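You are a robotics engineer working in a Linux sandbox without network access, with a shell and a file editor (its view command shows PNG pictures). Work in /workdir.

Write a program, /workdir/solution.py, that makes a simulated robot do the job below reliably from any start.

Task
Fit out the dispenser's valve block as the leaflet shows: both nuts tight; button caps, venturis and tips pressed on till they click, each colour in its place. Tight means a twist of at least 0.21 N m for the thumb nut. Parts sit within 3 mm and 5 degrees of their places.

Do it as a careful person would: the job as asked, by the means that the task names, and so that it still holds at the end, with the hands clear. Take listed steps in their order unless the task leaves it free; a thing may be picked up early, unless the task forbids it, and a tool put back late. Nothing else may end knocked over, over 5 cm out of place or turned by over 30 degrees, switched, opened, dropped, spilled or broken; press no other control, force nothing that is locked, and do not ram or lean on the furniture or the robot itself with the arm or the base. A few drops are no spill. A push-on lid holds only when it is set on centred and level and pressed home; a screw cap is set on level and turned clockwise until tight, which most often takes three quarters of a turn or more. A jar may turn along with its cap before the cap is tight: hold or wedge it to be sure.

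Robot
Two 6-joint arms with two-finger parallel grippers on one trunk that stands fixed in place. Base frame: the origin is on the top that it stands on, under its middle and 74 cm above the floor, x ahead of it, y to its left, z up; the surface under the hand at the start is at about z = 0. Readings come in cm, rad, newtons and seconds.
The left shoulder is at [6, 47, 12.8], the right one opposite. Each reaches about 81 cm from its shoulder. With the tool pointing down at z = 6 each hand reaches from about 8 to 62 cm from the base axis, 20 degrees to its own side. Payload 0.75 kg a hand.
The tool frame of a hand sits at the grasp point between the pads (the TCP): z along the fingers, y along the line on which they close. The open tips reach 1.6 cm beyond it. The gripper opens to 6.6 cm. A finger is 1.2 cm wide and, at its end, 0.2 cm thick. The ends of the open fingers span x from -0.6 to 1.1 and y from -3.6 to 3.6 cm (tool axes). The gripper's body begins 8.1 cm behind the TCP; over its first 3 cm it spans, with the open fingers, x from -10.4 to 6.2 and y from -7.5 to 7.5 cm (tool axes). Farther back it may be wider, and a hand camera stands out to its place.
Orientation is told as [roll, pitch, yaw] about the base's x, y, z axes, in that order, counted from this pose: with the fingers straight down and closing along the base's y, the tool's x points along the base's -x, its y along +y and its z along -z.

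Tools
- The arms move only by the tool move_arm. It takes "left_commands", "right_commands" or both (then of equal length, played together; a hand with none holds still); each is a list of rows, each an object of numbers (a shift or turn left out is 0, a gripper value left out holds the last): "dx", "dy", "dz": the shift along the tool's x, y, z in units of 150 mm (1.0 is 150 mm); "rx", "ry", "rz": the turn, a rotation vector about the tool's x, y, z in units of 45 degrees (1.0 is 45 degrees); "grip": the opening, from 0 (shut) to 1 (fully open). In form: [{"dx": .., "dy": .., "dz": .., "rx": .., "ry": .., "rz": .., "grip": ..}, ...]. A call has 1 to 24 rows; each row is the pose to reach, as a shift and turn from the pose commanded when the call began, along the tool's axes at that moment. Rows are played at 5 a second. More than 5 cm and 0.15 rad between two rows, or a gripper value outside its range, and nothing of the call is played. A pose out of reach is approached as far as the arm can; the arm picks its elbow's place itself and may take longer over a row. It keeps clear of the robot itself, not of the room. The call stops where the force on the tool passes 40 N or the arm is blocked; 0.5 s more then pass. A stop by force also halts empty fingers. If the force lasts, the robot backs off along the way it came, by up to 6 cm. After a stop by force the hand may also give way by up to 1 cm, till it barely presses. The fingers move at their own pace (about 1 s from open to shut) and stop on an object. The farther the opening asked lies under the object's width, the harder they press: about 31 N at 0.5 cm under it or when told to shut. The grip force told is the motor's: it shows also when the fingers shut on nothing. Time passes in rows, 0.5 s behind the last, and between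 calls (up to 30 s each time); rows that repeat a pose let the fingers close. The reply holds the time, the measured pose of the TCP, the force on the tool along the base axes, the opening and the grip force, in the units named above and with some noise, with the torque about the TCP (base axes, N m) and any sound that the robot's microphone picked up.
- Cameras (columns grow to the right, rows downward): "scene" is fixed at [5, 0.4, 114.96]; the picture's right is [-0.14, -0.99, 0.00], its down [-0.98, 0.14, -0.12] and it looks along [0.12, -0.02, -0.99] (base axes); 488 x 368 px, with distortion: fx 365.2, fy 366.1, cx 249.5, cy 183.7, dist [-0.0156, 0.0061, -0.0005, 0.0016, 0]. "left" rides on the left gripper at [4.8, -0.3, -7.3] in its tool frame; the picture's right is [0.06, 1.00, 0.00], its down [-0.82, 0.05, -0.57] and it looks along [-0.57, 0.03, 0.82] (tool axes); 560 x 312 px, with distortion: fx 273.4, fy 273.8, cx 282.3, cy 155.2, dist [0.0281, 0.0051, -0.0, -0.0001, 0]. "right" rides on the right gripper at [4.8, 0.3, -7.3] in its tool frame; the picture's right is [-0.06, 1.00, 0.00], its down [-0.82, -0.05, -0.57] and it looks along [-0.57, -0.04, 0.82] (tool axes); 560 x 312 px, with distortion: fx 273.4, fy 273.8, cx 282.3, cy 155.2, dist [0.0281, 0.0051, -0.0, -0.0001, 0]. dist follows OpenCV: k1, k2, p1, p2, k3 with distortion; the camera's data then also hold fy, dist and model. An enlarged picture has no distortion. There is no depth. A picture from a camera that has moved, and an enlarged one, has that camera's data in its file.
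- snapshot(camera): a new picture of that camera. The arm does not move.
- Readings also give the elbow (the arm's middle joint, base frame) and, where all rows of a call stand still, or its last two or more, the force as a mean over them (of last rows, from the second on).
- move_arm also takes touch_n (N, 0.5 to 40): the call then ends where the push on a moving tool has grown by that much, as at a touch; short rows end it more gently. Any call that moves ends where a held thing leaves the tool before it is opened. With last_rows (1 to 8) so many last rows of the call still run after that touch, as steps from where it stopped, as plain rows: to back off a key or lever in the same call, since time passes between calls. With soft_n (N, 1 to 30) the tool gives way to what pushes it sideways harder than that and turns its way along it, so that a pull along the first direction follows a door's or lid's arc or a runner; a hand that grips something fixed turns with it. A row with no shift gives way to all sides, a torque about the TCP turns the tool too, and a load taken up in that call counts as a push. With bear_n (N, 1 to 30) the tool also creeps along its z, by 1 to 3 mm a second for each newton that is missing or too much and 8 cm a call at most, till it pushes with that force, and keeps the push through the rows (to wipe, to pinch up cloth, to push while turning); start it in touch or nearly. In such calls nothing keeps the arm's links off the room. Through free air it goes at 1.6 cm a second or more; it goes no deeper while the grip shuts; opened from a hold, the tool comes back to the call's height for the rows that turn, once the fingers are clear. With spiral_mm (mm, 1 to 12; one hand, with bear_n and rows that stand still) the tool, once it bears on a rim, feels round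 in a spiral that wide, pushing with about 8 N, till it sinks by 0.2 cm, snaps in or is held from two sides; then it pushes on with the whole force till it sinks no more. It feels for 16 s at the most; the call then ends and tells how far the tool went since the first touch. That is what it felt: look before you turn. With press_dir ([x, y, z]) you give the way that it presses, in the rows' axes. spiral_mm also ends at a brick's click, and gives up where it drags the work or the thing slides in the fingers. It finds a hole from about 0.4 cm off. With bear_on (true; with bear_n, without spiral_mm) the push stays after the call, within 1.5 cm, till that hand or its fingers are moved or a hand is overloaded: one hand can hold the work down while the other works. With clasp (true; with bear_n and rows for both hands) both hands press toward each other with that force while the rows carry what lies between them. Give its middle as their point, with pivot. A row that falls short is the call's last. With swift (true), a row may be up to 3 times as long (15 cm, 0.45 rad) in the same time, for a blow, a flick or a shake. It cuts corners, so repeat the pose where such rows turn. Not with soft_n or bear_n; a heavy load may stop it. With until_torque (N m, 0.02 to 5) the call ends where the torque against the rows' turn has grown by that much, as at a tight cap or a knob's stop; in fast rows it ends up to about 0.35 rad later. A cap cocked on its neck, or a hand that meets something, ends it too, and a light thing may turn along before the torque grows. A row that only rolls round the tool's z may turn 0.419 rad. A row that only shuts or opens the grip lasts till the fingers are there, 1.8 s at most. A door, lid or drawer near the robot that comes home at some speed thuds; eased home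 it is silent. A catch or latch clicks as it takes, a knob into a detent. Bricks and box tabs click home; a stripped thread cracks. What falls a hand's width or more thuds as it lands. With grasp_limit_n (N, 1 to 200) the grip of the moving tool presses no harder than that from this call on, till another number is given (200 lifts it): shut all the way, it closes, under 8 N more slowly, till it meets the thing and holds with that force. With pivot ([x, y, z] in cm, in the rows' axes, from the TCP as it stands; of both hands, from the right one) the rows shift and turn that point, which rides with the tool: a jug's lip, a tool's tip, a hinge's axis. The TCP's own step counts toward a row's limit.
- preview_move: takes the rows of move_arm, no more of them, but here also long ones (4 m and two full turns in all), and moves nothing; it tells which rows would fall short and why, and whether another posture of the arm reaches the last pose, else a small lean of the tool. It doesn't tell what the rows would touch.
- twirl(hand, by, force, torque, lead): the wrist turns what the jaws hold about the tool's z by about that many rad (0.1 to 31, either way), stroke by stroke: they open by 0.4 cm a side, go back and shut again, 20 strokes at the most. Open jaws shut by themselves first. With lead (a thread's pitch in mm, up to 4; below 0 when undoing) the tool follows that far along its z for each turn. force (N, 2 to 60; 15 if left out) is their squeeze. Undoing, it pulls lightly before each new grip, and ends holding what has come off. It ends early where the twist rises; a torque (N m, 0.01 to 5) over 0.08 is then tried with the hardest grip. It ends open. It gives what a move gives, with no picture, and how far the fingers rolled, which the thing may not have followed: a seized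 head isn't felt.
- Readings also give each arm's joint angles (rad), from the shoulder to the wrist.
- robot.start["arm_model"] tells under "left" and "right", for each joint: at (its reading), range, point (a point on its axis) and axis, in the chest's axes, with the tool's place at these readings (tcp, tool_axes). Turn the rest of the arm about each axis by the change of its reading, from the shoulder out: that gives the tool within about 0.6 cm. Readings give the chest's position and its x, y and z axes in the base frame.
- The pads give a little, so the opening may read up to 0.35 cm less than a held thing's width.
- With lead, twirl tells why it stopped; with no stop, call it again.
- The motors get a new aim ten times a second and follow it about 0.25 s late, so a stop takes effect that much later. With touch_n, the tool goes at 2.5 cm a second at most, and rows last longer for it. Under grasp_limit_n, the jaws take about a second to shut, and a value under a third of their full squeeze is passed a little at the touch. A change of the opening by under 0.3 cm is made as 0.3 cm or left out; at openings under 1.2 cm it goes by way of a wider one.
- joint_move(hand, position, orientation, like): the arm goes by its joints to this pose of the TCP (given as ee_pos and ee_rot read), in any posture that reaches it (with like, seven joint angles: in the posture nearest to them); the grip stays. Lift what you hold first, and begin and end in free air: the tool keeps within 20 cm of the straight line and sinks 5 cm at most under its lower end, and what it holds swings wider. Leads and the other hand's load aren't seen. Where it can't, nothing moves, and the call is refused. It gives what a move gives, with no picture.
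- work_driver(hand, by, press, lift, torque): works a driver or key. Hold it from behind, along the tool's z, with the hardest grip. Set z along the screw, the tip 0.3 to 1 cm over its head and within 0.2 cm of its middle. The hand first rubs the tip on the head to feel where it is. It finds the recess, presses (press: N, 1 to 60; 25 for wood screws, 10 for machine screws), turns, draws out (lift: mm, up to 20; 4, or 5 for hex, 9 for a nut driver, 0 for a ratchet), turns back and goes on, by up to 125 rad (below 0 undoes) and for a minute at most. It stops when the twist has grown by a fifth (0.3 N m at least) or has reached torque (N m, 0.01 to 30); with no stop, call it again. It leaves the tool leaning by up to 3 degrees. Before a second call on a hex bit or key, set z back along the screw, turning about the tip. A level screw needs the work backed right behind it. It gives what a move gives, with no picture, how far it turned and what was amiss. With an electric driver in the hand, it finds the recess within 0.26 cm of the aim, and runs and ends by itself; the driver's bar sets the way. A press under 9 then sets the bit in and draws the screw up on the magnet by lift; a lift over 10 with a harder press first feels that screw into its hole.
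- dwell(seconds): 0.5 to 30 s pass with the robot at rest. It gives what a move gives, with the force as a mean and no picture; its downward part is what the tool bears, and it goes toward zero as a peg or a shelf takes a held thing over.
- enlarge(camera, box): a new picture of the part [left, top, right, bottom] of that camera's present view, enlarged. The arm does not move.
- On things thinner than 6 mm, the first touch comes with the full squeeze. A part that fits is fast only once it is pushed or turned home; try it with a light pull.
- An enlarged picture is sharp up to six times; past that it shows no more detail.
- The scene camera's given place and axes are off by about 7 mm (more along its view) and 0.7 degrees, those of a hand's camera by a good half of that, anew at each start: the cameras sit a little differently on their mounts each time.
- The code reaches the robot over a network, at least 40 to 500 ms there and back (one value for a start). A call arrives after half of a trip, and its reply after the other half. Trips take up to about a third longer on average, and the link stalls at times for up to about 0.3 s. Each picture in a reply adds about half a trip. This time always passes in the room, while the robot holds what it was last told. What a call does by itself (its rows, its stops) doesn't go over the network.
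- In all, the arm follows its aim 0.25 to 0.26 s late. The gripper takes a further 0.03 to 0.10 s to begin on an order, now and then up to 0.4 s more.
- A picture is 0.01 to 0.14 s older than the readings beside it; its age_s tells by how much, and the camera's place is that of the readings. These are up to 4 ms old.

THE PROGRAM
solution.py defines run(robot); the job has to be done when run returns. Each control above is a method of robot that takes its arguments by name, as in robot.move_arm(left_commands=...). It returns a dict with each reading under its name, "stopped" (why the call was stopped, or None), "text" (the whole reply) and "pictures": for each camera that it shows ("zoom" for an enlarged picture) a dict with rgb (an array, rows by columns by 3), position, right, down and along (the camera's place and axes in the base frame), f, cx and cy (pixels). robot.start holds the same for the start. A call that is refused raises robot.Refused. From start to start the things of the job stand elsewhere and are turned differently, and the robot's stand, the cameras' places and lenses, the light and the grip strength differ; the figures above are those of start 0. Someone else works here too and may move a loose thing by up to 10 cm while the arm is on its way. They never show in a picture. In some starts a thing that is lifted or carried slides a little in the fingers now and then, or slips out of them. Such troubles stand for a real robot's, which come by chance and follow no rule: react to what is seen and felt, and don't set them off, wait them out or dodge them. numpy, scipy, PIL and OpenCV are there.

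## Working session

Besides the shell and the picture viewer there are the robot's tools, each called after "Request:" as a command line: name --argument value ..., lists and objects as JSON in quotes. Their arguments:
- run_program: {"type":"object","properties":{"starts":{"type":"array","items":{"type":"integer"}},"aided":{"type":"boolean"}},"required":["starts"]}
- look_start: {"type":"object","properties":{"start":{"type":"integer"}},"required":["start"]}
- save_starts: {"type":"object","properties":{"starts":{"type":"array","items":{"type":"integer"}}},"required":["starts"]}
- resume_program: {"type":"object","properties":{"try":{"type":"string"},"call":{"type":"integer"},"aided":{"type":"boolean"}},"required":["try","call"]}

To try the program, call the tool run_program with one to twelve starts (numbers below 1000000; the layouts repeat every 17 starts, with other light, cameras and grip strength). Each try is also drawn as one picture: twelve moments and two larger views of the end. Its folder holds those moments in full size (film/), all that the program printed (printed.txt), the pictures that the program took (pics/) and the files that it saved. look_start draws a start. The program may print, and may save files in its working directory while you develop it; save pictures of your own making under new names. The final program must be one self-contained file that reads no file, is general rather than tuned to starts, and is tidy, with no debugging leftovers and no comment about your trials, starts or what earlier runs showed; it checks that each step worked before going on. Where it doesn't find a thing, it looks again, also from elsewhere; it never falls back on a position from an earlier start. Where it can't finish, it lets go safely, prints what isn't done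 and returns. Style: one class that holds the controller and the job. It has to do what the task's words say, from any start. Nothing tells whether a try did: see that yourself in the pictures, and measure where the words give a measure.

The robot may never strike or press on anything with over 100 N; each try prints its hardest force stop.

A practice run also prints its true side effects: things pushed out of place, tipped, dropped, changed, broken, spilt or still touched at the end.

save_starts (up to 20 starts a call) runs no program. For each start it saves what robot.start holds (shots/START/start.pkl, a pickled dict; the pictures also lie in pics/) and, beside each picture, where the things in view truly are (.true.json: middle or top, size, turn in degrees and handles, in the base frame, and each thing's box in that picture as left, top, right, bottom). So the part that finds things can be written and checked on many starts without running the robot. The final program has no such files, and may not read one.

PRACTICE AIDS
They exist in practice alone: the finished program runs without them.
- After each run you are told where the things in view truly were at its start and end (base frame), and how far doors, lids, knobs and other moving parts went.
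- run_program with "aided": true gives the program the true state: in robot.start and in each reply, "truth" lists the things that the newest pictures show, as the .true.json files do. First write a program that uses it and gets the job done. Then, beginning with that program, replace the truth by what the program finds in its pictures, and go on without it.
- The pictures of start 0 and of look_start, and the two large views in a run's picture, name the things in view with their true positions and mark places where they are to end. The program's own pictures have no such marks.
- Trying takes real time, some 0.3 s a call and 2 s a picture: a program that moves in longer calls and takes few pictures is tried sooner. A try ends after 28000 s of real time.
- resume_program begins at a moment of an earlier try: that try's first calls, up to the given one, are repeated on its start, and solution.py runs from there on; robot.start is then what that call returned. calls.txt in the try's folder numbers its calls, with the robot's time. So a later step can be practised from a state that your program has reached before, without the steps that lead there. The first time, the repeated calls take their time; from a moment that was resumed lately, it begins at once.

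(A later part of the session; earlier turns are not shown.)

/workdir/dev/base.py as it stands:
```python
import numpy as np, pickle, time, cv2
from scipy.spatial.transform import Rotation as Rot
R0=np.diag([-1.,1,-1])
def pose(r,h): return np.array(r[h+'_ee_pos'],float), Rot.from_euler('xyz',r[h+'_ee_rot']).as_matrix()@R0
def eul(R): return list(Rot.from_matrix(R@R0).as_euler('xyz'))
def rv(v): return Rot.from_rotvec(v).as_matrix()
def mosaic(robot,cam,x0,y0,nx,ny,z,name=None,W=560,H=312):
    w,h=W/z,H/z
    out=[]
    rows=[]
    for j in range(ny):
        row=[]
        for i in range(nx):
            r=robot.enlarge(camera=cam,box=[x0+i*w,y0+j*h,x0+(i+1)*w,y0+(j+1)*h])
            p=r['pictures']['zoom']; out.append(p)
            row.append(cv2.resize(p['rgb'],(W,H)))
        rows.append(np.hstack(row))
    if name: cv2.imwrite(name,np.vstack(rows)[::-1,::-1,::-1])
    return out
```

View /workdir/tmp/a.png

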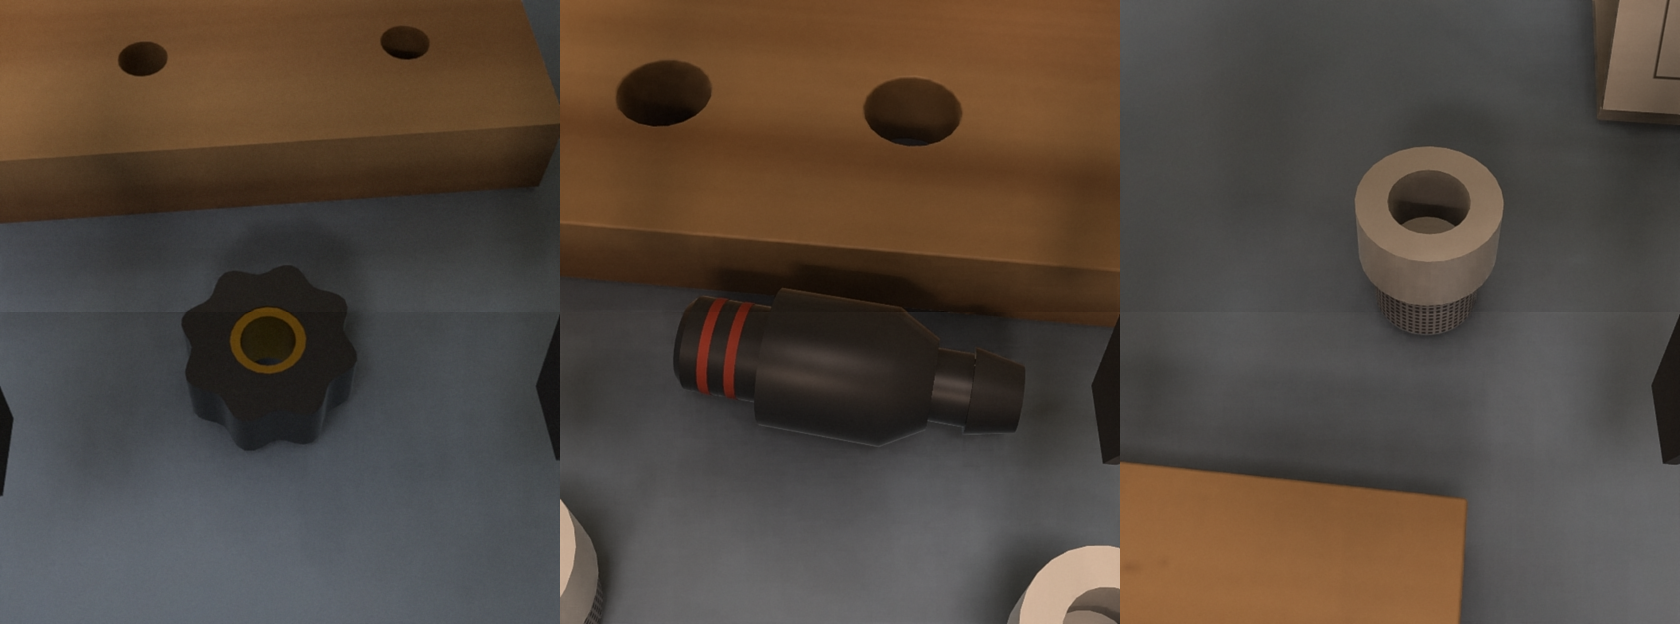

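```bash
cd /workdir && cat >> dev/base.py <<'E'
def Rx(a): return rv([a,0,0])
def Ry(a): return rv([0,a,0])
def Rz(a): return rv([0,0,a])
SIDE={'left':1.,'right':-1.}
L1=np.hypot(6,30); A1=np.arctan2(6,30); L2=30.; L3=19.97
LO=np.array([-3.054,-1.815,0.035,-3.054,-1.8326,-3.054]); HI=np.array([3.054,1.2217,3.1067,3.054,2.199,3.054])
def q6(r,h): return np.array(r[h+'_joint angles'])[[0,1,3,4,5,6]]
def fk(h,q,full=False):
    m=-SIDE[h]
    S=np.array([6,47*SIDE[h],12.8])
    R1=Rz(m*q[0]); E=S+R1@Ry(q[1]+A1)@[0,0,L1]
    R3=R1@Ry(q[1]+q[2]); W=E+R3@[0,0,L2]
    R=R3@Rz(m*q[3])@Ry(q[4])@Rz(m*q[5])
    p=W+R[:,2]*L3
    return (p,R,S,E,W) if full else (p,R)
def ik(h,p,R):
    m=-SIDE[h]
    S=np.array([6,47*SIDE[h],12.8]); W=p-R[:,2]*L3-S
    a=np.arctan2(W[1],W[0]); rr=np.hypot(W[0],W[1]); d=np.hypot(rr,W[2])
    c=(d*d-L1*L1-L2*L2)/(2*L1*L2)
    if abs(c)>1: return []
    e=np.arccos(c)
    u=np.arctan2(rr,W[2])-np.arctan2(L2*np.sin(e),L1+L2*np.cos(e))
    q2=u-A1; q3=e+A1
    M=(Rz(a)@Ry(q2+q3)).T@R
    out=[]
    for s in (1,-1):
        q5=s*np.arccos(np.clip(M[2,2],-1,1))
        q4=np.arctan2(s*M[1,2],s*M[0,2]); q6_=np.arctan2(s*M[2,1],-s*M[2,0])
        q=np.array([m*a,q2,q3,m*q4,q5,m*q6_])
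        if (q>=LO).all() and (q<=HI).all(): out.append(q)
    return out
E
python3 - <<'E'
import sys; sys.path.insert(0,'dev')
from base import *
D=pickle.load(open('runs/006_start4/D.pkl','rb'))
for n,r,ps in D:
    h='left' if n in('ven','str') else 'right'
    p,R=pose(r,h); q=q6(r,h); p2,R2=fk(h,q)
    print(n,np.round(p-p2,2),np.round(Rot.from_matrix(R@R2.T).as_rotvec(),3),q,[np.round(x-q,3) for x in ik(h,p,R)])
    c=ps[0]; print('   cam',np.round(R.T@(c['position']-p),2),np.round(R.T@c['right'],3),np.round(R.T@c['along'],3),c['f'])
E
```

```text
top [ 0.01 -0.06  0.01] [ 0.    -0.002 -0.002] [1.035 0.253 1.419 0.    1.491 1.031] [array([-0.   , -0.003,  0.003, -0.002, -0.002,  0.002])]
   cam [ 4.74  0.39 -7.29] [-0.06   0.998  0.001] [-0.573 -0.036  0.819] 823.1
x [-0.05 -0.04  0.  ] [-0.002 -0.001  0.   ] [ 1.038 -0.126  1.831  0.     1.459  1.04 ] [array([ 0.002, -0.002,  0.002, -0.002,  0.001,  0.002])]
   cam [ 4.73  0.4  -7.27] [-0.06   0.998  0.001] [-0.573 -0.035  0.819] 276.2
x2 [ 0.01  0.03 -0.  ] [ 0.    -0.    -0.001] [ 0.063 -0.194  2.456  0.887  1.059 -0.463] [array([ 0.001, -0.   ,  0.   ,  0.001, -0.002,  0.001]), array([ 1.000e-03, -0.000e+00,  0.000e+00, -3.140e+00, -2.116e+00,
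        3.142e+00])]
   cam [ 4.75  0.31 -7.23] [-0.06   0.998  0.001] [-0.574 -0.036  0.818] 276.2
side [-0.08  0.   -0.02] [0.002 0.002 0.   ] [ 0.176 -0.201  2.445  0.862  0.984 -1.918] [array([-0.001, -0.001,  0.003,  0.002,  0.001, -0.002]), array([-1.000e-03, -1.000e-03,  3.000e-03, -3.139e+00, -1.969e+00,
        3.139e+00])]
   cam [ 4.72  0.24 -7.2 ] [-0.06   0.998  0.   ] [-0.572 -0.035  0.819] 823.1
x [-0.02 -0.03 -0.  ] [-0.001 -0.002 -0.002] [ 0.562 -0.429  2.11   0.     1.485  0.56 ] [array([ 0.001, -0.002,  0.001, -0.002, -0.001,  0.003])]
   cam [ 4.7   0.39 -7.28] [-0.06   0.998  0.   ] [-0.573 -0.035  0.819] 276.2
tip [-0.   -0.03  0.01] [ 0.    -0.002 -0.001] [ 6.540e-01 -4.120e-01  2.616e+00 -2.000e-03  9.440e-01  6.540e-01] [array([ 0.   , -0.002,  0.001, -0.001, -0.001,  0.002])]
   cam [ 4.73  0.41 -7.25] [-0.06   0.998  0.   ] [-0.574 -0.035  0.818] 823.0
nut [-0.    0.02  0.  ] [ 0.002 -0.001 -0.001] [ 2.040e-01 -3.860e-01  2.608e+00 -2.000e-03  9.350e-01  2.040e-01] [array([-0.   , -0.001,  0.001,  0.002, -0.001, -0.   ])]
   cam [ 4.73  0.39 -7.28] [-0.06   0.998  0.002] [-0.574 -0.036  0.818] 823.0
ven [-0.03  0.03  0.03] [-0.001 -0.001  0.001] [ 8.740e-01 -3.000e-02  2.206e+00 -2.000e-03  9.720e-01  8.740e-01] [array([ 0.   , -0.003,  0.002, -0.   , -0.001,  0.001])]
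   cam [ 4.76 -0.24 -7.38] [0.059 0.998 0.001] [-0.574  0.033  0.818] 823.0
str [-0.02  0.04  0.05] [-0.    -0.001  0.001] [ 0.658  0.555  1.354 -0.002  1.25   0.658] [array([-0.   , -0.002,  0.002, -0.   , -0.001,  0.   ])]
   cam [ 4.78 -0.22 -7.37] [0.06  0.998 0.001] [-0.574  0.034  0.818] 823.0
```

```bash
cd /workdir && cat > solution.py <<'E'
import sys,os
sys.path.insert(0,'/workdir/dev')
from base import *
def run(robot):
    pl=[t for t in robot.start['truth'] if 'plate' in t['name']][0]
    c=np.array(pl['centre'],float); a=np.radians(pl['yaw']+90)
    B=c+Rz(a)@[-15,2,2.5]
    rng=np.random.default_rng(1)
    D=[]
    robot.joint_move(hand='left',position=[25,38,25],orientation=[0,0,0])
    for h in ['right','left']:
        n=0
        while n<30:
            R=Rz(rng.uniform(-1.6,1.6)-SIDE[h]*0.5)@Ry(-abs(rng.normal()*0.4)*(n%2))@Rx(rng.normal()*0.15*(n%2))@R0
            t=B+[rng.uniform(-4,4),rng.uniform(-10,10),0]
            d=R@np.array([-0.35,0,0.94]); 
            p=t-d*rng.uniform(14,26)-R@[4.75,0,-7.3]
            if p[2]<13 or p[0]>c[0]-6 or p[0]<12 or not [q for q in ik(h,p,R) if q[4]>0.2]: continue
            q=ik(h,p,R)[0]
            try: robot.joint_move(hand=h,position=list(p),orientation=eul(R),like=[q[0],q[1],0,q[2],q[3],q[4],q[5]])
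            except robot.Refused as e:
                continue
            n+=1
            r=robot.dwell(seconds=1)
            r={k:v for k,v in r.items() if k!='truth'}
            D.append((h,p,R,r,[robot.enlarge(camera=h,box=b)['pictures']['zoom'] for b in ([0,0,560,312],[140,0,420,156])]))
        robot.joint_move(hand=h,position=[25,38*SIDE[h],25],orientation=[0,0,0])
    pickle.dump((pl,D),open('D.pkl','wb'))
E
```

```text
(no output)
```

Request:
run_program --starts '[4,5]' --aided true

```text
start 4: the program ran to its end; ended at 238 s after 247 calls; force stops 0; side effects: none; picture: runs/007_start4/film.png
truly, at the start (base frame, cm): inlet strainer middle [46.6, 30.6, 1.4], turned 136.0 degrees; inlet strainer middle [22.8, 20.6, 1.4], turned 104.0 degrees; inlet strainer middle [48.3, 16.9, 1.4], turned 81.0 degrees; inlet strainer middle [22.9, 28.4, 1.4], turned 3.0 degrees; retaining plate middle [45.4, -11.2, 1.8], turned -91.0 degrees; venturi middle [35.4, 42.4, 1.2], turned -39.0 degrees; metering tip middle [38.4, -23.6, 0.8], turned 104.0 degrees; button cap middle [49.6, -22.7, 0.9], turned 13.0 degrees; venturi middle [18.0, 14.8, 1.2], turned 78.0 degrees; metering tip middle [21.5, -36.3, 0.8], turned 158.0 degrees; button cap middle [27.7, -52.7, 0.9], turned -170.0 degrees; metering tip middle [46.7, -34.0, 0.8], turned 80.0 degrees; button cap middle [29.8, -35.1, 2.7], turned 0.0 degrees; venturi middle [27.0, 24.2, 1.2], turned 85.0 degrees; metering tip middle [36.5, -54.1, 0.7], turned -7.0 degrees; button cap middle [46.7, -51.6, 0.9], turned 128.0 degrees
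truly, at the end (base frame, cm): inlet strainer middle [46.6, 30.6, 1.4], turned 136.0 degrees; inlet strainer middle [22.8, 20.6, 1.4], turned 104.0 degrees; inlet strainer middle [48.3, 16.9, 1.4], turned 81.0 degrees; inlet strainer middle [22.9, 28.4, 1.4], turned 3.0 degrees; retaining plate middle [45.4, -11.2, 1.8], turned -91.0 degrees; venturi middle [35.4, 42.4, 1.2], turned -39.0 degrees; metering tip middle [38.4, -23.6, 0.8], turned 104.0 degrees; button cap middle [49.6, -22.7, 0.9], turned 13.0 degrees; venturi middle [18.0, 14.8, 1.2], turned 78.0 degrees; metering tip middle [21.5, -36.3, 0.8], turned 158.0 degrees; button cap middle [27.7, -52.7, 0.9], turned -170.0 degrees; venturi middle [16.2, 33.2, 1.2], turned 23.0 degrees; metering tip middle [46.7, -34.0, 0.8], turned 80.0 degrees; button cap middle [29.8, -35.1, 2.7], turned 0.0 degrees; venturi middle [27.0, 24.2, 1.2], turned 85.0 degrees; metering tip middle [36.5, -54.1, 0.7], turned -7.0 degrees

start 5: the program ran to its end; ended at 229 s after 245 calls; force stops 0; side effects: none; picture: runs/007_start5/film.png
truly, at the start (base frame, cm): inlet strainer middle [45.8, 50.3, 1.4], turned 110.0 degrees; inlet strainer middle [50.3, 17.5, 1.4], turned 7.0 degrees; inlet strainer middle [20.0, 28.8, 1.4], turned -25.0 degrees; inlet strainer middle [55.7, 29.7, 1.4], turned -95.0 degrees; retaining plate middle [44.5, 3.5, 1.8], turned -90.0 degrees; venturi middle [23.7, 49.6, 1.2], turned 135.0 degrees; metering tip middle [39.8, -44.7, 0.7], turned -70.0 degrees; button cap middle [49.3, -23.7, 0.9], turned 99.0 degrees; venturi middle [45.8, 26.8, 1.2], turned -176.0 degrees; metering tip middle [25.6, -35.8, 0.8], turned -121.0 degrees; button cap middle [25.4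, -20.5, 0.9], turned -142.0 degrees; venturi middle [41.2, 22.5, 1.2], turned 76.0 degrees; metering tip middle [45.9, -35.9, 0.8], turned 169.0 degrees; button cap middle [39.8, -14.1, 0.9], turned -148.0 degrees; venturi middle [51.3, 35.9, 1.2], turned 73.0 degrees; metering tip middle [46.3, -39.6, 0.7], turned -1.0 degrees
truly, at the end (base frame, cm): inlet strainer middle [45.8, 50.3, 1.4], turned 110.0 degrees; inlet strainer middle [50.3, 17.5, 1.4], turned 7.0 degrees; inlet strainer middle [20.0, 28.8, 1.4], turned -25.0 degrees; inlet strainer middle [55.7, 29.7, 1.4], turned -95.0 degrees; retaining plate middle [44.5, 3.5, 1.8], turned -90.0 degrees; venturi middle [23.7, 49.6, 1.2], turned 135.0 degrees; metering tip middle [39.8, -44.7, 0.7], turned -70.0 degrees; button cap middle [49.3, -23.7, 0.9], turned 99.0 degrees; venturi middle [45.8, 26.8, 1.2], turned -176.0 degrees; metering tip middle [25.6, -35.8, 0.8], turned -121.0 degrees; button cap middle [25.4, -20.5, 0.9], turned -142.0 degrees; venturi middle [41.2, 22.5, 1.2], turned 76.0 degrees; metering tip middle [45.9, -35.9, 0.8], turned 169.0 degrees; button cap middle [39.8, -14.1, 0.9], turned -148.0 degrees; venturi middle [51.3, 35.9, 1.2], turned 73.0 degrees; metering tip middle [46.3, -39.6, 0.7], turned -1.0 degrees
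```

```bash
cd /workdir && cat > tmp/g0.py <<'E'
import sys; sys.path.insert(0,'dev')
from base import *
from scipy.optimize import least_squares
D={n:ps for n,r,ps in pickle.load(open('runs/006_start4/D.pkl','rb'))}
def ray(ps,u,v):
    u=1679-u; v=935-v
    c=ps[int(v//312)*3+int(u//560)]
    H,W=c['rgb'].shape[:2]
    return np.array([((u%560)*W/560-c['cx'])/c['f'],((v%312)*H/312-c['cy'])/c['f'],1])
def cam(c): return c['position'],np.array([c['right'],c['down'],c['along']]).T
names='xt xv xr xs ys zt zv zr zs zp zst L x0 x1 H'.split()
x0=dict(xt=-7.5,xv=-4,xr=2.5,xs=1,ys=14.5,zt=1,zv=1.6,zr=1.6,zs=4.5,zp=2.5,zst=4.5,L=16,x0=-9.5,x1=4,H=3.5)
def pts(g):
    top=[((771,570),(g['xr'],-3,g['zr'])),((1009,557),(g['xr'],-9,g['zr'])),((779,825),(g['xv'],-3,g['zv'])),((1063,805),(g['xv'],-9,g['zv'])),((478,849),(g['xv'],3,g['zv'])),((162,869),(g['xv'],9,g['zv'])),
     ((769,622),(0,-3,g['zs'])),((1062,605),(0,-9,g['zs'])),((122,661),(0,9,g['zs']))]
    side=[((663,565),(g['xt'],-9,g['zt'])),((693,499),(g['xt'],-3,g['zt'])),((713,459),(g['xt'],3,g['zt'])),((727,432),(g['xt'],9,g['zt'])),
      ((778,534),(g['xv'],-9,g['zv'])),((783,477),(g['xv'],-3,g['zv'])),((788,440),(g['xv'],3,g['zv'])),((790,415),(g['xv'],9,g['zv'])),
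      ((896,411),(0,-9,g['zs'])),((875,380),(0,-3,g['zs'])),((862,361),(0,3,g['zs'])),((854,347),(0,9,g['zs'])),
      ((950,460),(g['xr'],-3,g['zr'])),((932,426),(g['xr'],3,g['zr'])),((915,403),(g['xr'],9,g['zr'])),
      ((978,425),(g['xs'],-g['ys'],g['zst'])),((872,331),(g['xs'],g['ys'],g['zst'])),((984,519),(g['xs'],-g['ys'],g['zp'])),((989,641),(g['xs'],-g['ys'],0)),
      ((531,737),(g['x0'],-g['L'],0)),((1194,662),(g['x1'],-g['L'],0)),((571,888),(g['x0'],-g['L'],-g['H'])),((1192,825),(g['x1'],-g['L'],-g['H'])),((710,431),(g['x0'],g['L'],0)),((783,584),(g['xv'],-9,0)),((908,570),(0,-9,0))]
    return top,side
def res(x):
    g=dict(zip(names,x[12:])); out=[]
    for k,(n,P) in enumerate(zip(['top','side'],pts(g))):
        p,R=cam(D[n][0]); p=p+x[6*k:6*k+3]-[32,-8,3.5]; R=rv(x[6*k+3:6*k+6])@R
        for uv,X in P:
            d=R.T@(X-p); out+=list((d/d[2]-ray(D[n],*uv))[:2]*823)
    return np.array(out)
s=least_squares(res,np.r_[np.zeros(12),[x0[n] for n in names]])
print(np.round(s.x[:12],3),dict(zip(names,np.round(s.x[12:],2).tolist())),np.round(s.fun).astype(int))
p,R=cam(D['top'][0]); R=rv(s.x[3:6])@R;p=p+s.x[:3]
for uv in [(523,353),(715,350),(892,347),(1066,344),(1191,313),(800,268),(800,381)]:
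    d=R@ray(D['top'],*uv); print(np.round(p+d*(3.5-s.x[-1]+2.2-p[2])/d[2],2))
E
python3 tmp/g0.py
```

```text
[ 3.029 -1.406 -1.105 -0.014  0.069 -0.016  1.725  0.703 -0.207  0.025
  0.04   0.011] {'xt': -6.45, 'xv': -3.35, 'xr': 2.43, 'xs': 1.23, 'ys': 13.45, 'zt': 0.98, 'zv': 1.45, 'zr': 1.4, 'zs': 4.36, 'zp': 2.71, 'zst': 4.69, 'L': 15.19, 'x0': -7.94, 'x1': 4.54, 'H': 3.6} [ 0  1 -1  0 -1  0  3  1  5  0 -2 -2 -2  1 -2  0 -1  0  0  2  0 -2  0 -1
  1  0  0  1 -1  0  1 -1  0  0  1  0  0  0 -1  1  0  1 -5  0  3 -1  4  0
  1 -1  0  1  1  0 -2  0  4  3  1 -2 -3  0 -1  1 -2  1 -1 -1  0 -1]
[43.75 -3.55  2.1 ]
[43.65 -9.4   2.1 ]
[ 43.53 -15.29   2.1 ]
[ 43.42 -21.24   2.1 ]
[ 44.62 -25.54   2.1 ]
[ 47.14 -12.4    2.1 ]
[ 42.25 -12.14   2.1 ]
```

```bash
cd /workdir && cat > dev/vis0.py <<'E'
from base import *
class Shape:
    def __init__(s): s.circles=[]; s.cones=[]; s.boxes=[]; s.lines=[]; s.sil=[]
    def lathe(s,x,y,prof,rings=None,holes=(),sil=None):
        for k,((r0,h0),(r1,h1)) in enumerate(zip(prof,prof[1:])):
            if h1>h0+1e-9:
                s.cones.append((x,y,r0,h0,r1,h1))
                if sil is None or k in sil: s.sil.append((x,y,r0,h0,r1,h1))
        for k,(r,h) in enumerate(prof):
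            if rings is None or k in rings: s.circles.append((x,y,r,h))
        for r,h in holes: s.circles.append((x,y,r,h))
        return s
    def box(s,lo,hi,bottom=True):
        s.boxes.append((*lo,*hi))
        c=[(lo[0],lo[1]),(hi[0],lo[1]),(hi[0],hi[1]),(lo[0],hi[1])]
        for a,b in zip(c,c[1:]+c[:1]):
            s.lines.append((*a,hi[2],*b,hi[2])); s.lines.append((*a,lo[2],*a,hi[2]))
            if bottom: s.lines.append((*a,lo[2],*b,lo[2]))
        return s
    def samples(s,eye,nc=24,ns=5,nl=30):
        P=[];T=[];I=[]
        a=np.arange(nc)*2*np.pi/nc
        for k,(x,y,r,h) in enumerate(s.circles):
            P.append(np.c_[x+r*np.cos(a),y+r*np.sin(a),h+0*a]); T.append(np.c_[-np.sin(a),np.cos(a),0*a]); I+=[k]*nc
        for k,(x,y,r0,h0,r1,h1) in enumerate(s.sil):
            d=eye-[x,y,h0]; m=(r1-r0)/(h1-h0); c=(r0+m*d[2])/np.hypot(d[0],d[1])
            for sg in (1,-1):
                b=np.arctan2(d[1],d[0])+sg*np.arccos(np.clip(c,-1,1))
                A=np.array([x+r0*np.cos(b),y+r0*np.sin(b),h0]); B=np.array([x+r1*np.cos(b),y+r1*np.sin(b),h1])
                t=(np.arange(ns)+.5)/ns
                P.append(A+t[:,None]*(B-A)); T.append(np.tile((B-A)/np.linalg.norm(B-A)*(abs(c)<0.97),(ns,1))); I+=[1000+k]*ns
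        for k,l in enumerate(s.lines):
            A,B=np.array(l[:3]),np.array(l[3:]); n=nl if np.linalg.norm(B-A)>10 else nl//5; t=(np.arange(n)+.5)/n
            P.append(A+t[:,None]*(B-A)); T.append(np.tile((B-A)/np.linalg.norm(B-A),(n,1))); I+=[2000+k]*n
        return np.vstack(P),np.vstack(T),np.array(I)
    def hides(s,P,eye,m=0.03):
        D=eye-P; D[np.abs(D)<1e-9]=1e-9; out=np.zeros(len(P),bool)
        if s.cones:
            x,y,r0,h0,r1,h1=np.array(s.cones).T[:,:,None]
            ta,tb=(h0+m/3-P[:,2])/D[:,2],(h1-m/3-P[:,2])/D[:,2]
            t0,t1=np.maximum(np.minimum(ta,tb),0),np.minimum(np.maximum(ta,tb),1)
            k=(r1-r0)/(h1-h0); ra=r0-m+k*(P[:,2]-h0); rb=k*D[:,2]
            px,py=P[:,0]-x,P[:,1]-y
            a=D[:,0]**2+D[:,1]**2-rb**2; b=px*D[:,0]+py*D[:,1]-ra*rb; c=px**2+py**2-ra**2
            tm=np.clip(-b/np.where(np.abs(a)<1e-9,1e-9,a),t0,t1)
            f=np.minimum.reduce([a*t*t+2*b*t+c for t in (t0,t1,tm)])
            out|=((t0<t1)&(f<0)).any(0)
        for b in s.boxes:
            ta,tb=(np.array(b[:3])+m-P)/D,(np.array(b[3:])-m-P)/D
            out|=np.maximum(np.minimum(ta,tb).max(1),0)<np.minimum(np.maximum(ta,tb).min(1),1)
        return out
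def cam(c): return np.array(c['position'],float),np.array(Rot.from_matrix(np.array([c['right'],c['down'],c['along']]).T).as_matrix())
def proj(c,X): return X[:,:2]/X[:,2:]*c['f']+[c['cx'],c['cy']]
def prep(c,s=0.8):
    if 'g' not in c:
        c['g']=cv2.GaussianBlur(np.log(c['rgb'].astype(np.float32)+20),(0,0),s)
    return c['g']
def profiles(g,uv,n,K):
    s=np.arange(-K-1,K+2,dtype=np.float32); t=n[:,::-1]*[1,-1]; acc=0
    for o in (-1.5,0,1.5):
        q=(uv[:,None]+n[:,None]*s[None,:,None]+t[:,None]*o).astype(np.float32)
        acc=acc+cv2.remap(g,q[...,0],q[...,1],cv2.INTER_LINEAR,borderMode=cv2.BORDER_REPLICATE)
    return np.linalg.norm(acc[:,2:]-acc[:,:-2],axis=2)/3
def peaks(e,sig,cap=0.15):
    K=e.shape[1]//2; s=np.arange(-K+1,K)
    mid=e[:,1:-1]; ok=(mid>=e[:,2:])&(mid>e[:,:-2])
    sc=np.where(ok,mid/(mid+cap),0)*np.exp(-s**2/(2*sig*sig))
    j=sc.argmax(1); i=np.arange(len(e)); a,b,c=e[i,j],e[i,j+1],e[i,j+2]
    off=s[j]+0.5*(a-c)/np.minimum(a-2*b+c,-1e-6)
    return np.where(ok[i,j],off,0),np.where(ok[i,j],b,0)
def fingermask(c):
    if 'fm' not in c:
        v=cv2.GaussianBlur(c['rgb'],(0,0),1).max(2).astype(float); m=(v<0.42*np.percentile(v,80)).astype(np.uint8)
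        m=cv2.morphologyEx(m,cv2.MORPH_OPEN,np.ones((5,5),np.uint8))
        n,l,st,_=cv2.connectedComponentsWithStats(m)
        keep=np.zeros(n,bool); keep[np.unique(np.r_[l[-1],l[l.shape[0]//2:,0],l[l.shape[0]//2:,-1]])]=True; keep[0]=False
        c['fm']=cv2.dilate(keep[l].astype(np.uint8),np.ones((7,7),np.uint8))>0
    return c['fm']
def visible(c,sh,R,t,others=(),mask=True):
    eye=-R.T@t; P,T,I=sh.samples(eye); X=P@R.T+t; 
    ok=(X[:,2]>2)&(np.abs(T).sum(1)>0); X[~ok,2]=1
    uv=proj(c,X); H,W=c['rgb'].shape[:2]
    ok&=(uv[:,0]>3)&(uv[:,0]<W-4)&(uv[:,1]>3)&(uv[:,1]<H-4)
    ok[ok]=~sh.hides(P[ok],eye)
    for o,Ro,to in others: ok[ok]=~o.hides((X[ok]-to)@Ro,-Ro.T@to)
    if mask: ok[ok]=~fingermask(c)[uv[ok,1].astype(int),uv[ok,0].astype(int)]
    d=proj(c,X+0.01*T@R.T)-uv; d/=np.linalg.norm(d,axis=1)[:,None]+1e-12
    return ok,X,uv,d[:,::-1]*[1,-1],I
def jac(c,X,n):
    g=np.c_[n,-(n*X[:,:2]).sum(1)/X[:,2]]*c['f']/X[:,2:]
    return np.c_[g,np.cross(X,g)]
def shift(c,uv,n,K):
    g=prep(c); gx=cv2.Sobel(g,cv2.CV_32F,1,0)/4; gy=cv2.Sobel(g,cv2.CV_32F,0,1)/4
    a,b,d=(gx*gx).sum(2),(gx*gy).sum(2),(gy*gy).sum(2); w=1/(a+d+0.06**2)*~fingermask(c)
    F=cv2.GaussianBlur(np.dstack([(a-d)*w,2*b*w]),(0,0),1.5); F=np.pad(F,((K,K),(K,K),(0,0)))
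    T=np.zeros(g.shape[:2]+(2,),np.float32); iu=uv.round().astype(int)
    np.add.at(T,(iu[:,1],iu[:,0]),np.c_[n[:,0]**2-n[:,1]**2,2*n[:,0]*n[:,1]])
    S=cv2.matchTemplate(F,T,cv2.TM_CCORR); _,best,_,loc=cv2.minMaxLoc(S)
    return np.array(loc)-K,best/len(uv)
def fit(cs,sh,R,t,sigs=(6,4,3,2,1.5,1,1),others=()):
    for sig in sigs:
        Js=[];rs=[];ws=[]
        for c in cs:
            ok,X,uv,n,I=visible(c,sh,R,t,others)
            if ok.sum()<3: continue
            o,e=peaks(profiles(prep(c),uv[ok],n[ok],int(2*sig)+2),sig*1.2)
            Js.append(jac(c,X[ok],n[ok])); rs.append(o); ws.append(e**2/(e**2+0.04**2))
        J,r,w=np.vstack(Js),np.concatenate(rs),np.concatenate(ws); x=np.zeros(6)
        for _ in range(6):
            ww=w/(1+((r-J@x)/(0.5*sig))**2)**2
            x=np.linalg.solve(J.T@(J*ww[:,None])+np.diag([1,1,1,100,100,100]),J.T@(ww*r))
        R=rv(x[3:])@R; t=rv(x[3:])@t+x[:3]
    return R,t,np.mean((np.abs(r-J@x)<1)*w),len(r)
def draw(c,items,z=2):
    im=cv2.resize(c['rgb'],None,fx=z,fy=z,interpolation=cv2.INTER_CUBIC)[...,::-1].copy()
    for sh,R,t in items:
        ok,X,uv,n,I=visible(c,sh,R,t)
        for u in uv[ok]: cv2.circle(im,tuple(((u+.5)*z-.5).round().astype(int).tolist()),1,(0,255,0),-1)
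    return im
G=dict(pitch=6.5,xt=-7.0,xv=-3.63,xr=2.63,xs=1.33,ys=14.6,zt=1.06,zv=1.57,zr=1.52,zs=4.72,zp=2.94,zst=5.08,L=16.45,x0=-8.6,x1=4.9,H=3.9,
   rt=0.8,rti=0.48,rv=1.25,rvi=0.9,rr=1.25,rri=0.9,rs0=0.85,zs0=1.6,rs1=0.58,zs1=3.85,rs2=0.4,rs3=0.3,rp=1.0,rst=0.42)
def block(g):
    s=Shape(); s.box((g['x0'],-g['L'],-g['H']),(g['x1'],g['L'],0))
    for k in (-1.5,-.5,.5,1.5):
        y=k*g['pitch']
        for n in 'tvr': s.lathe(g['x'+n],y,[(g['r'+n],0),(g['r'+n],g['z'+n])],holes=[(g['r'+n+'i'],g['z'+n])])
        s.lathe(0,y,[(g['rs0'],0),(g['rs0'],g['zs0']),(g['rs1'],g['zs0']),(g['rs1'],g['zs1']),(g['rs2'],g['zs1']),(g['rs2'],g['zs']-.15),(g['rs3'],g['zs'])],rings=[0,1,3,6],sil=[0,2,4])
    for k in (-1,1): s.lathe(g['xs'],k*g['ys'],[(g['rp'],0),(g['rp'],g['zp']),(g['rst'],g['zp']),(g['rst'],g['zst'])],rings=[0,1,3])
    return s
E
cat > tmp/g1.py <<'E'
import sys; sys.path.insert(0,'dev')
from vis0 import *
pl,D=pickle.load(open('runs/007_start4/D.pkl','rb'))
sh=block(G); Bp=np.array([35.0,-9.3,3.9]); BR=Rz(np.radians(-1.5))
ims=[]
for i,(h,p,R,r,cs) in enumerate(D):
    cp,cR=cam(cs[0]); Rc=cR.T@BR; t=cR.T@(Bp-cp); best=None
    for a in (-0.06,-0.03,0,0.03,0.06):
      for dz in (-1,0,1):
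        R1=Rz(a)@Rc; t1=Rz(a)@t+[0,0,dz]
        ok,X,uv,n,I=visible(cs[0],sh,R1,t1); d,s=shift(cs[0],uv[ok],n[ok],40)
        if best is None or s>best[0]: best=(s,d,R1,t1)
    s,d,R1,t1=best; Q=rv([-d[1]/276*0.85,d[0]/276*0.85,0]); R1=Q@R1; t1=Q@t1
    R1,t1,q,n=fit(cs[:1],sh,R1,t1,(8,6,6,4,4,3,3,2,2))
    print(i,h,round(s,2),d,round(q,2),n,np.round(cp+cR@t1,1),np.round(np.degrees(Rot.from_matrix(cR@R1).as_rotvec()),1))
    ims.append(draw(cs[0],[(sh,R1,t1)],1.5))
    if i==5: break
cv2.imwrite('tmp/a.png',np.vstack([np.hstack(ims[k:k+2]) for k in (0,2)]))
E
python3 tmp/g1.py
```

```text
0 right 0.09 [-40 -37] 0.23 816 [ 33.8 -12.8   3.5] [-7.3  3.  -2.8]
1 right 0.09 [15 22] 0.26 607 [34.7 -8.4  5.3] [ 4.  -0.5  0.4]
2 right 0.09 [ 40 -19] 0.23 735 [34.5 -6.4  3. ] [ 0.9 -1.2 -1.5]
3 right 0.14 [-29   4] 0.27 1100 [ 34.2 -12.    4.4] [-0.7  1.8 -0.3]
4 right 0.16 [21 33] 0.33 1444 [31.6 -6.1  3.3] [7.4 7.8 2.2]
5 right 0.13 [-22 -32] 0.26 1005 [ 34.4 -12.6   4.2] [-5.8 -0.3  0.4]
```

View /workdir/tmp/a.png

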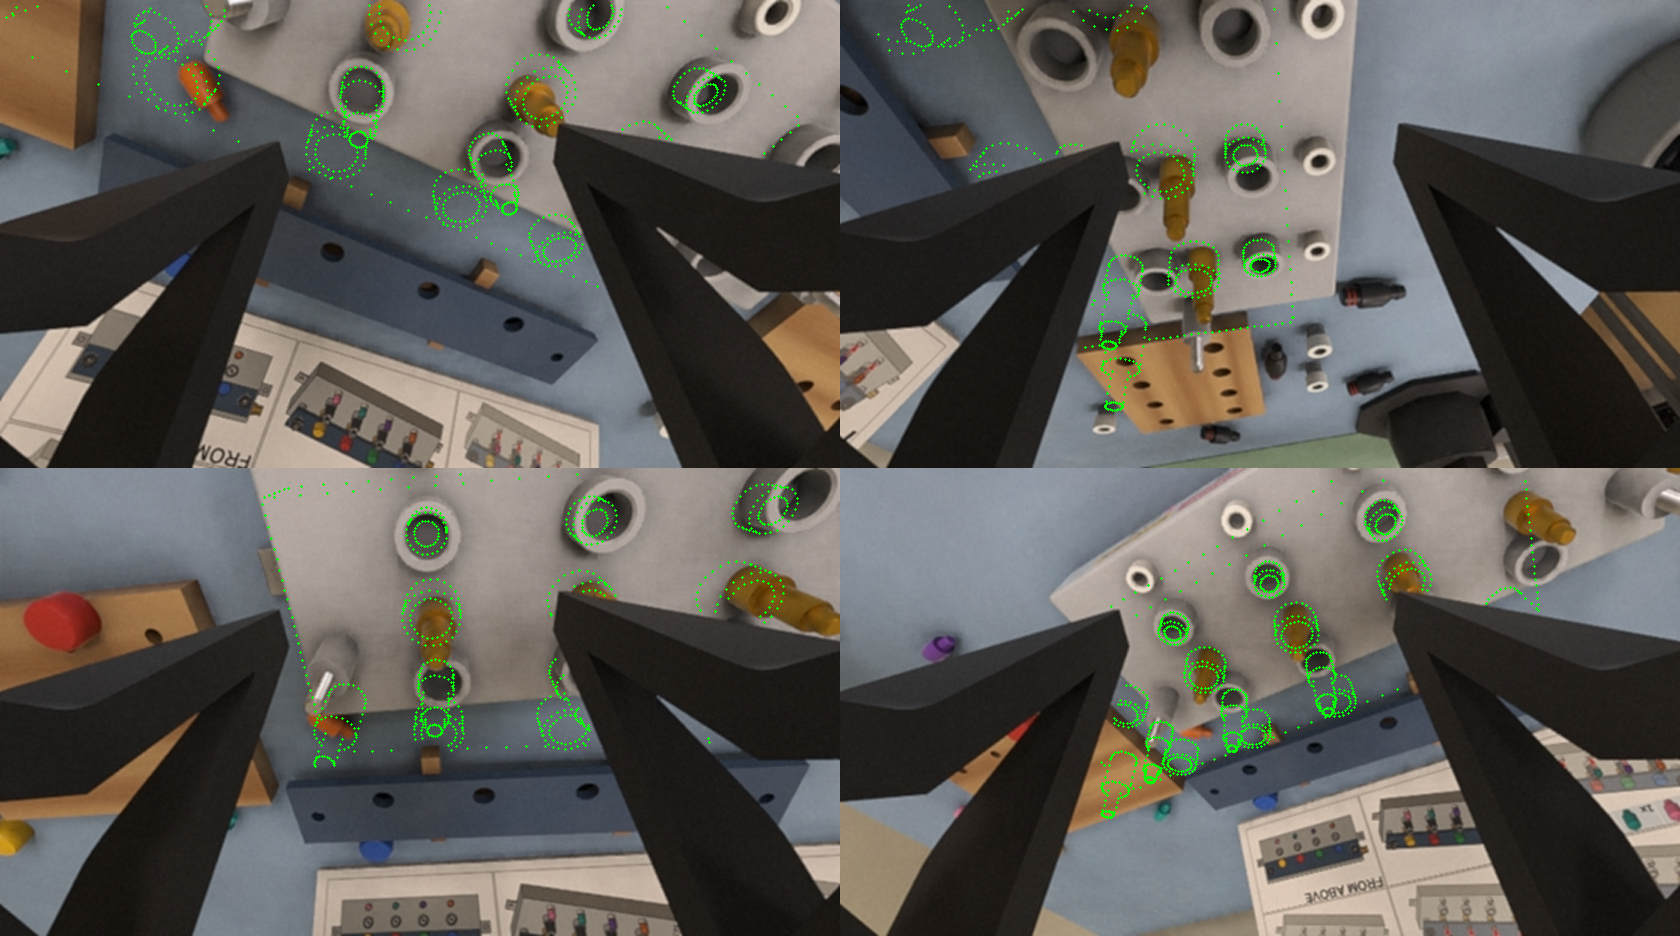

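```bash
cd /workdir && sed -i 's/35.0,-9.3,3.9/30.6,-9.3,3.9/' tmp/g1.py && python3 tmp/g1.py
```

```text
0 right 0.26 [40 18] 0.32 536 [30.9 -6.6  4. ] [ 7.9 -6.3  1.8]
1 right 0.18 [ -9 -38] 0.3 692 [ 31.4 -11.9   3.9] [-6.9 -2.2  0.4]
2 right 0.15 [-40   8] 0.25 709 [ 31.4 -12.4   2.3] [-7.6 -1.6 -2.4]
3 right 0.29 [ 40 -16] 0.61 1077 [30.7 -5.5  3.6] [ 0.7 -2.5  0.9]
4 right 0.25 [-18  17] 0.6 1486 [31.6 -6.1  3.6] [ 0.9 -3.4  0.6]
5 right 0.29 [30 25] 0.6 1062 [31.  -6.   3.7] [ 0.4 -2.7  0.9]
```

View /workdir/tmp/a.png

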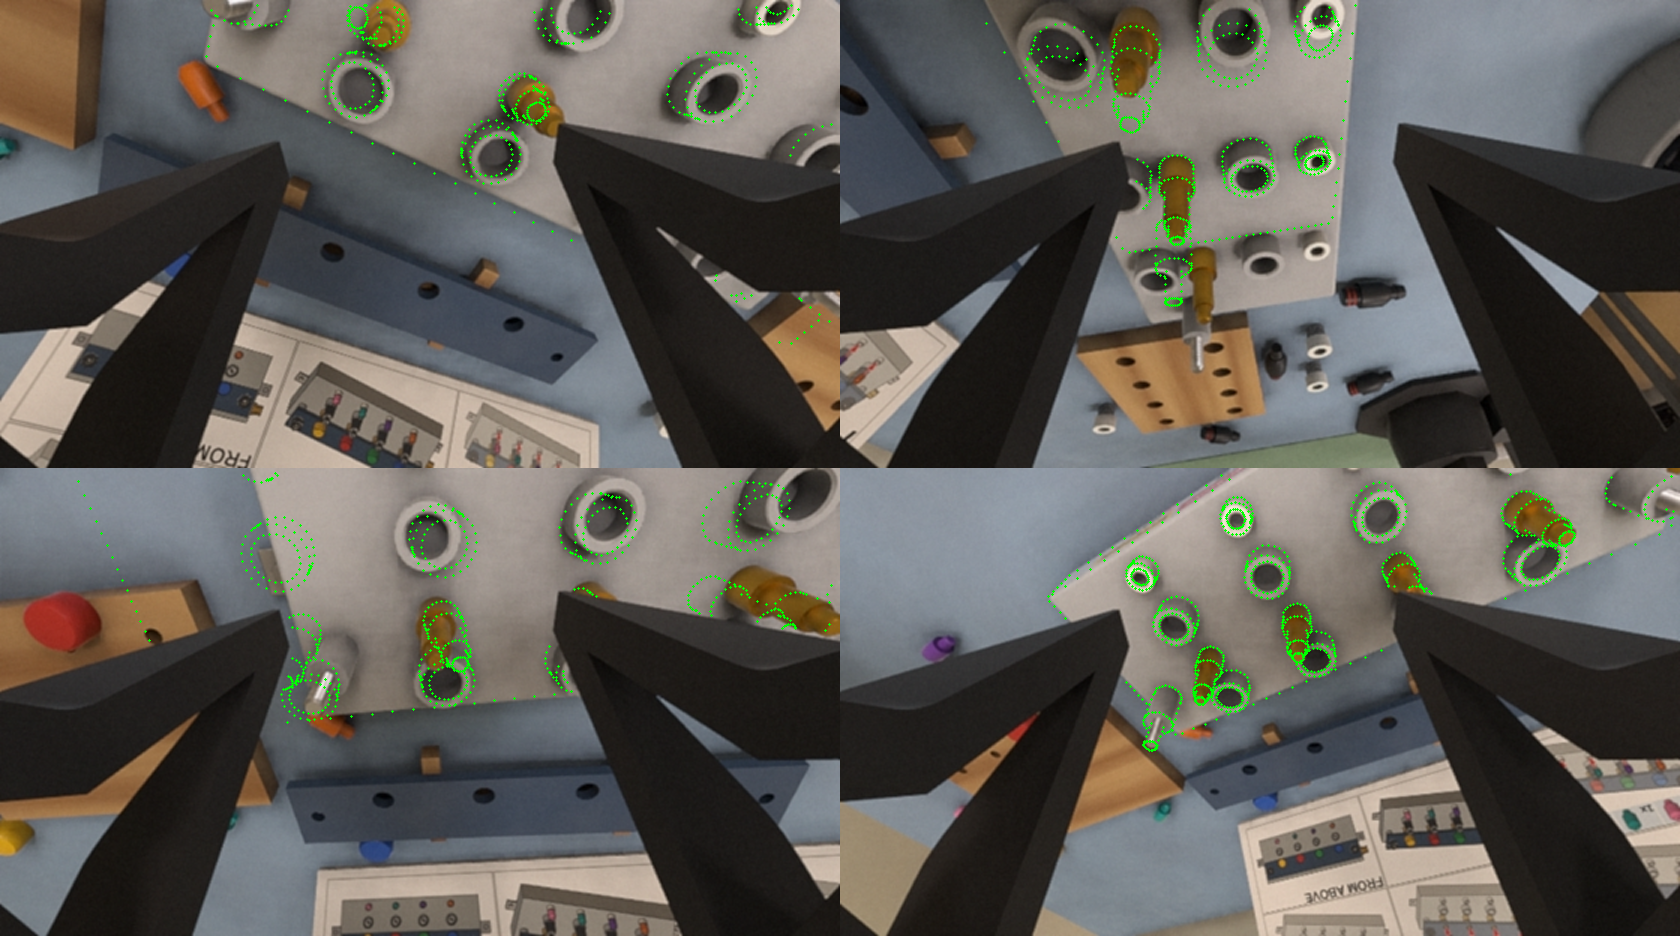

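```bash
cd /workdir && cat > tmp/g2.py <<'E'
import sys; sys.path.insert(0,'dev')
from vis0 import *
sh=block(G)
for st,Bp,ya in ((4,[30.9,-5.8,3.7],0.5),(5,[30.,7.5,3.7],0)):
  pl,D=pickle.load(open(f'runs/007_start{st}/D.pkl','rb'))
  Bp=np.array(Bp); BR=Rz(np.radians(ya))
  out=[]
  for i,(h,p,R,r,cs) in enumerate(D):
    cp,cR=cam(cs[0]); Rc=cR.T@BR; t=cR.T@(Bp-cp); cand=[]
    for a in (-0.04,0,0.04):
      for b in (-0.05,0,0.05):
        R1=Rz(a)@cR.T@Ry(b)@BR; t1=Rz(a)@t
        ok,X,uv,n,I=visible(cs[0],sh,R1,t1); d,s=shift(cs[0],uv[ok],n[ok],35)
        t1=t1+np.r_[d/276*np.median(X[ok,2]),0]
        cand.append((s,d,R1,t1))
    cand.sort(key=lambda c:-c[0])
    res=[fit(cs[:1],sh,c[2],c[3],(6,6,4,4,3,3,2,2)) for c in cand[:3]]
    R1,t1,q,n=max(res,key=lambda r:r[2])
    R1,t1,q,n=fit(cs,sh,R1,t1,(3,2,2,1.5))
    if i%3==0: print(i,h,round(q,2),n,np.round(cp+cR@t1,1),np.round(np.degrees(Rot.from_matrix(cR@R1).as_rotvec()),1))
    out.append((R1,t1,q))
  pickle.dump(out,open(f'tmp/fit{st}.pkl','wb'))
E
time python3 tmp/g2.py
```

```text
0 right 0.59 987 [30.9 -6.3  3.5] [-0.1 -2.6  0.5]
3 right 0.55 1830 [30.7 -5.5  3.7] [ 0.6 -2.3  0.9]
6 right 0.57 1108 [30.8 -5.7  3.7] [ 2.1 -2.7  1.1]
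9 right 0.57 1696 [31.5 -6.   3.2] [ 1.1 -3.1 -0.6]
12 right 0.54 1273 [30.8 -5.6  3.4] [ 0.1 -2.2  1. ]
15 right 0.56 1881 [31.7 -6.1  3.3] [ 0.5 -3.5  0. ]
18 right 0.56 2033 [31.2 -6.   3.7] [ 0.8 -2.7  0.7]
21 right 0.6 1552 [31.5 -5.9  3.2] [ 1.1 -3.2  0.1]
24 right 0.57 1631 [30.9 -5.4  3.5] [ 0.4 -3.1  0.6]
27 right 0.55 1449 [30.4 -5.6  3.7] [ 0.5 -1.7  1.5]
30 left 0.61 1180 [30.3 -6.4  4.3] [-0.5 -0.7 -3.4]
33 left 0.51 1224 [30.5 -6.6  4.2] [-0.7  0.  -3.3]
36 left 0.56 1536 [30.5 -6.4  4.4] [-0.4 -0.4 -3.2]
39 left 0.61 1766 [30.9 -6.5  4.4] [-0.6 -0.9 -2.9]
42 left 0.55 1367 [30.3 -6.7  4.3] [-0.4 -0.2 -3.4]
45 left 0.58 1945 [30.5 -6.5  4.2] [-0.4 -0.8 -3.3]
48 left 0.56 1415 [30.4 -6.3  4.3] [-0.4  0.  -3.2]
51 left 0.6 2311 [30.7 -6.2  4.2] [-1.7 -2.1 -1.9]
54 left 0.6 1019 [30.3 -6.4  4.3] [-0.4 -0.4 -3.4]
57 left 0.56 1733 [30.5 -6.6  4.3] [-1.1 -0.7 -3.2]
0 right 0.55 1140 [30.6  8.5  3.5] [-2.6  0.6  1.8]
3 right 0.42 2496 [29.8  9.4  3.7] [ 0.2 -0.8  0.9]
6 right 0.54 803 [30.3  8.5  3.5] [-2.9  1.3  2.4]
9 right 0.31 1747 [30.2  7.7  3.5] [-2.2 -2.2 -0.1]
12 right 0.53 2086 [30.8  8.4  3.4] [-2.3  0.2  2.2]
15 right 0.27 1886 [30.1  7.2  3.7] [-0.8 -0.2 -1.3]
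18 right 0.54 1677 [30.6  8.6  3.5] [-2.2  0.1  2.4]
21 right 0.31 1497 [30.7  7.7  3.6] [ 0.9 -2.8 -1.8]
24 right 0.5 1668 [30.8  8.6  3.3] [-2.   0.8  2.5]
27 right 0.38 1372 [31.1  8.7  3.8] [-1.5 -0.5  2.2]
30 left 0.61 1722 [30.7  4.1  5.2] [-0.1 -0.8  0.6]
33 left 0.28 1546 [30.3  5.4  4.8] [-3.1 -1.2  1. ]
36 left 0.41 1585 [30.5  9.4  5.3] [-1.2 -0.  -0. ]
39 left 0.31 1867 [31.2  9.4  3.6] [-0.4 -3.4 -2.3]
42 left 0.28 826 [29.4  9.6  3. ] [ 1.8 -0.8  3.2]
45 left 0.32 1877 [29.7  5.6  6.1] [ 1.9  1.3 -0.4]
48 left 0.32 988 [30.6  9.5  4.7] [ 4.2  0.9 -1.4]
51 left 0.27 1123 [30.9  9.1  4. ] [ 3.1 -0.2  0.3]
54 left 0.25 1633 [31.2  8.1  3.7] [ 0.4 -0.5 -2.1]
57 left 0.41 1380 [30.7  9.2  5.1] [-0.8 -0.6 -0. ]
real	0m51.714s
user	0m50.293s
sys	0m1.813s
```

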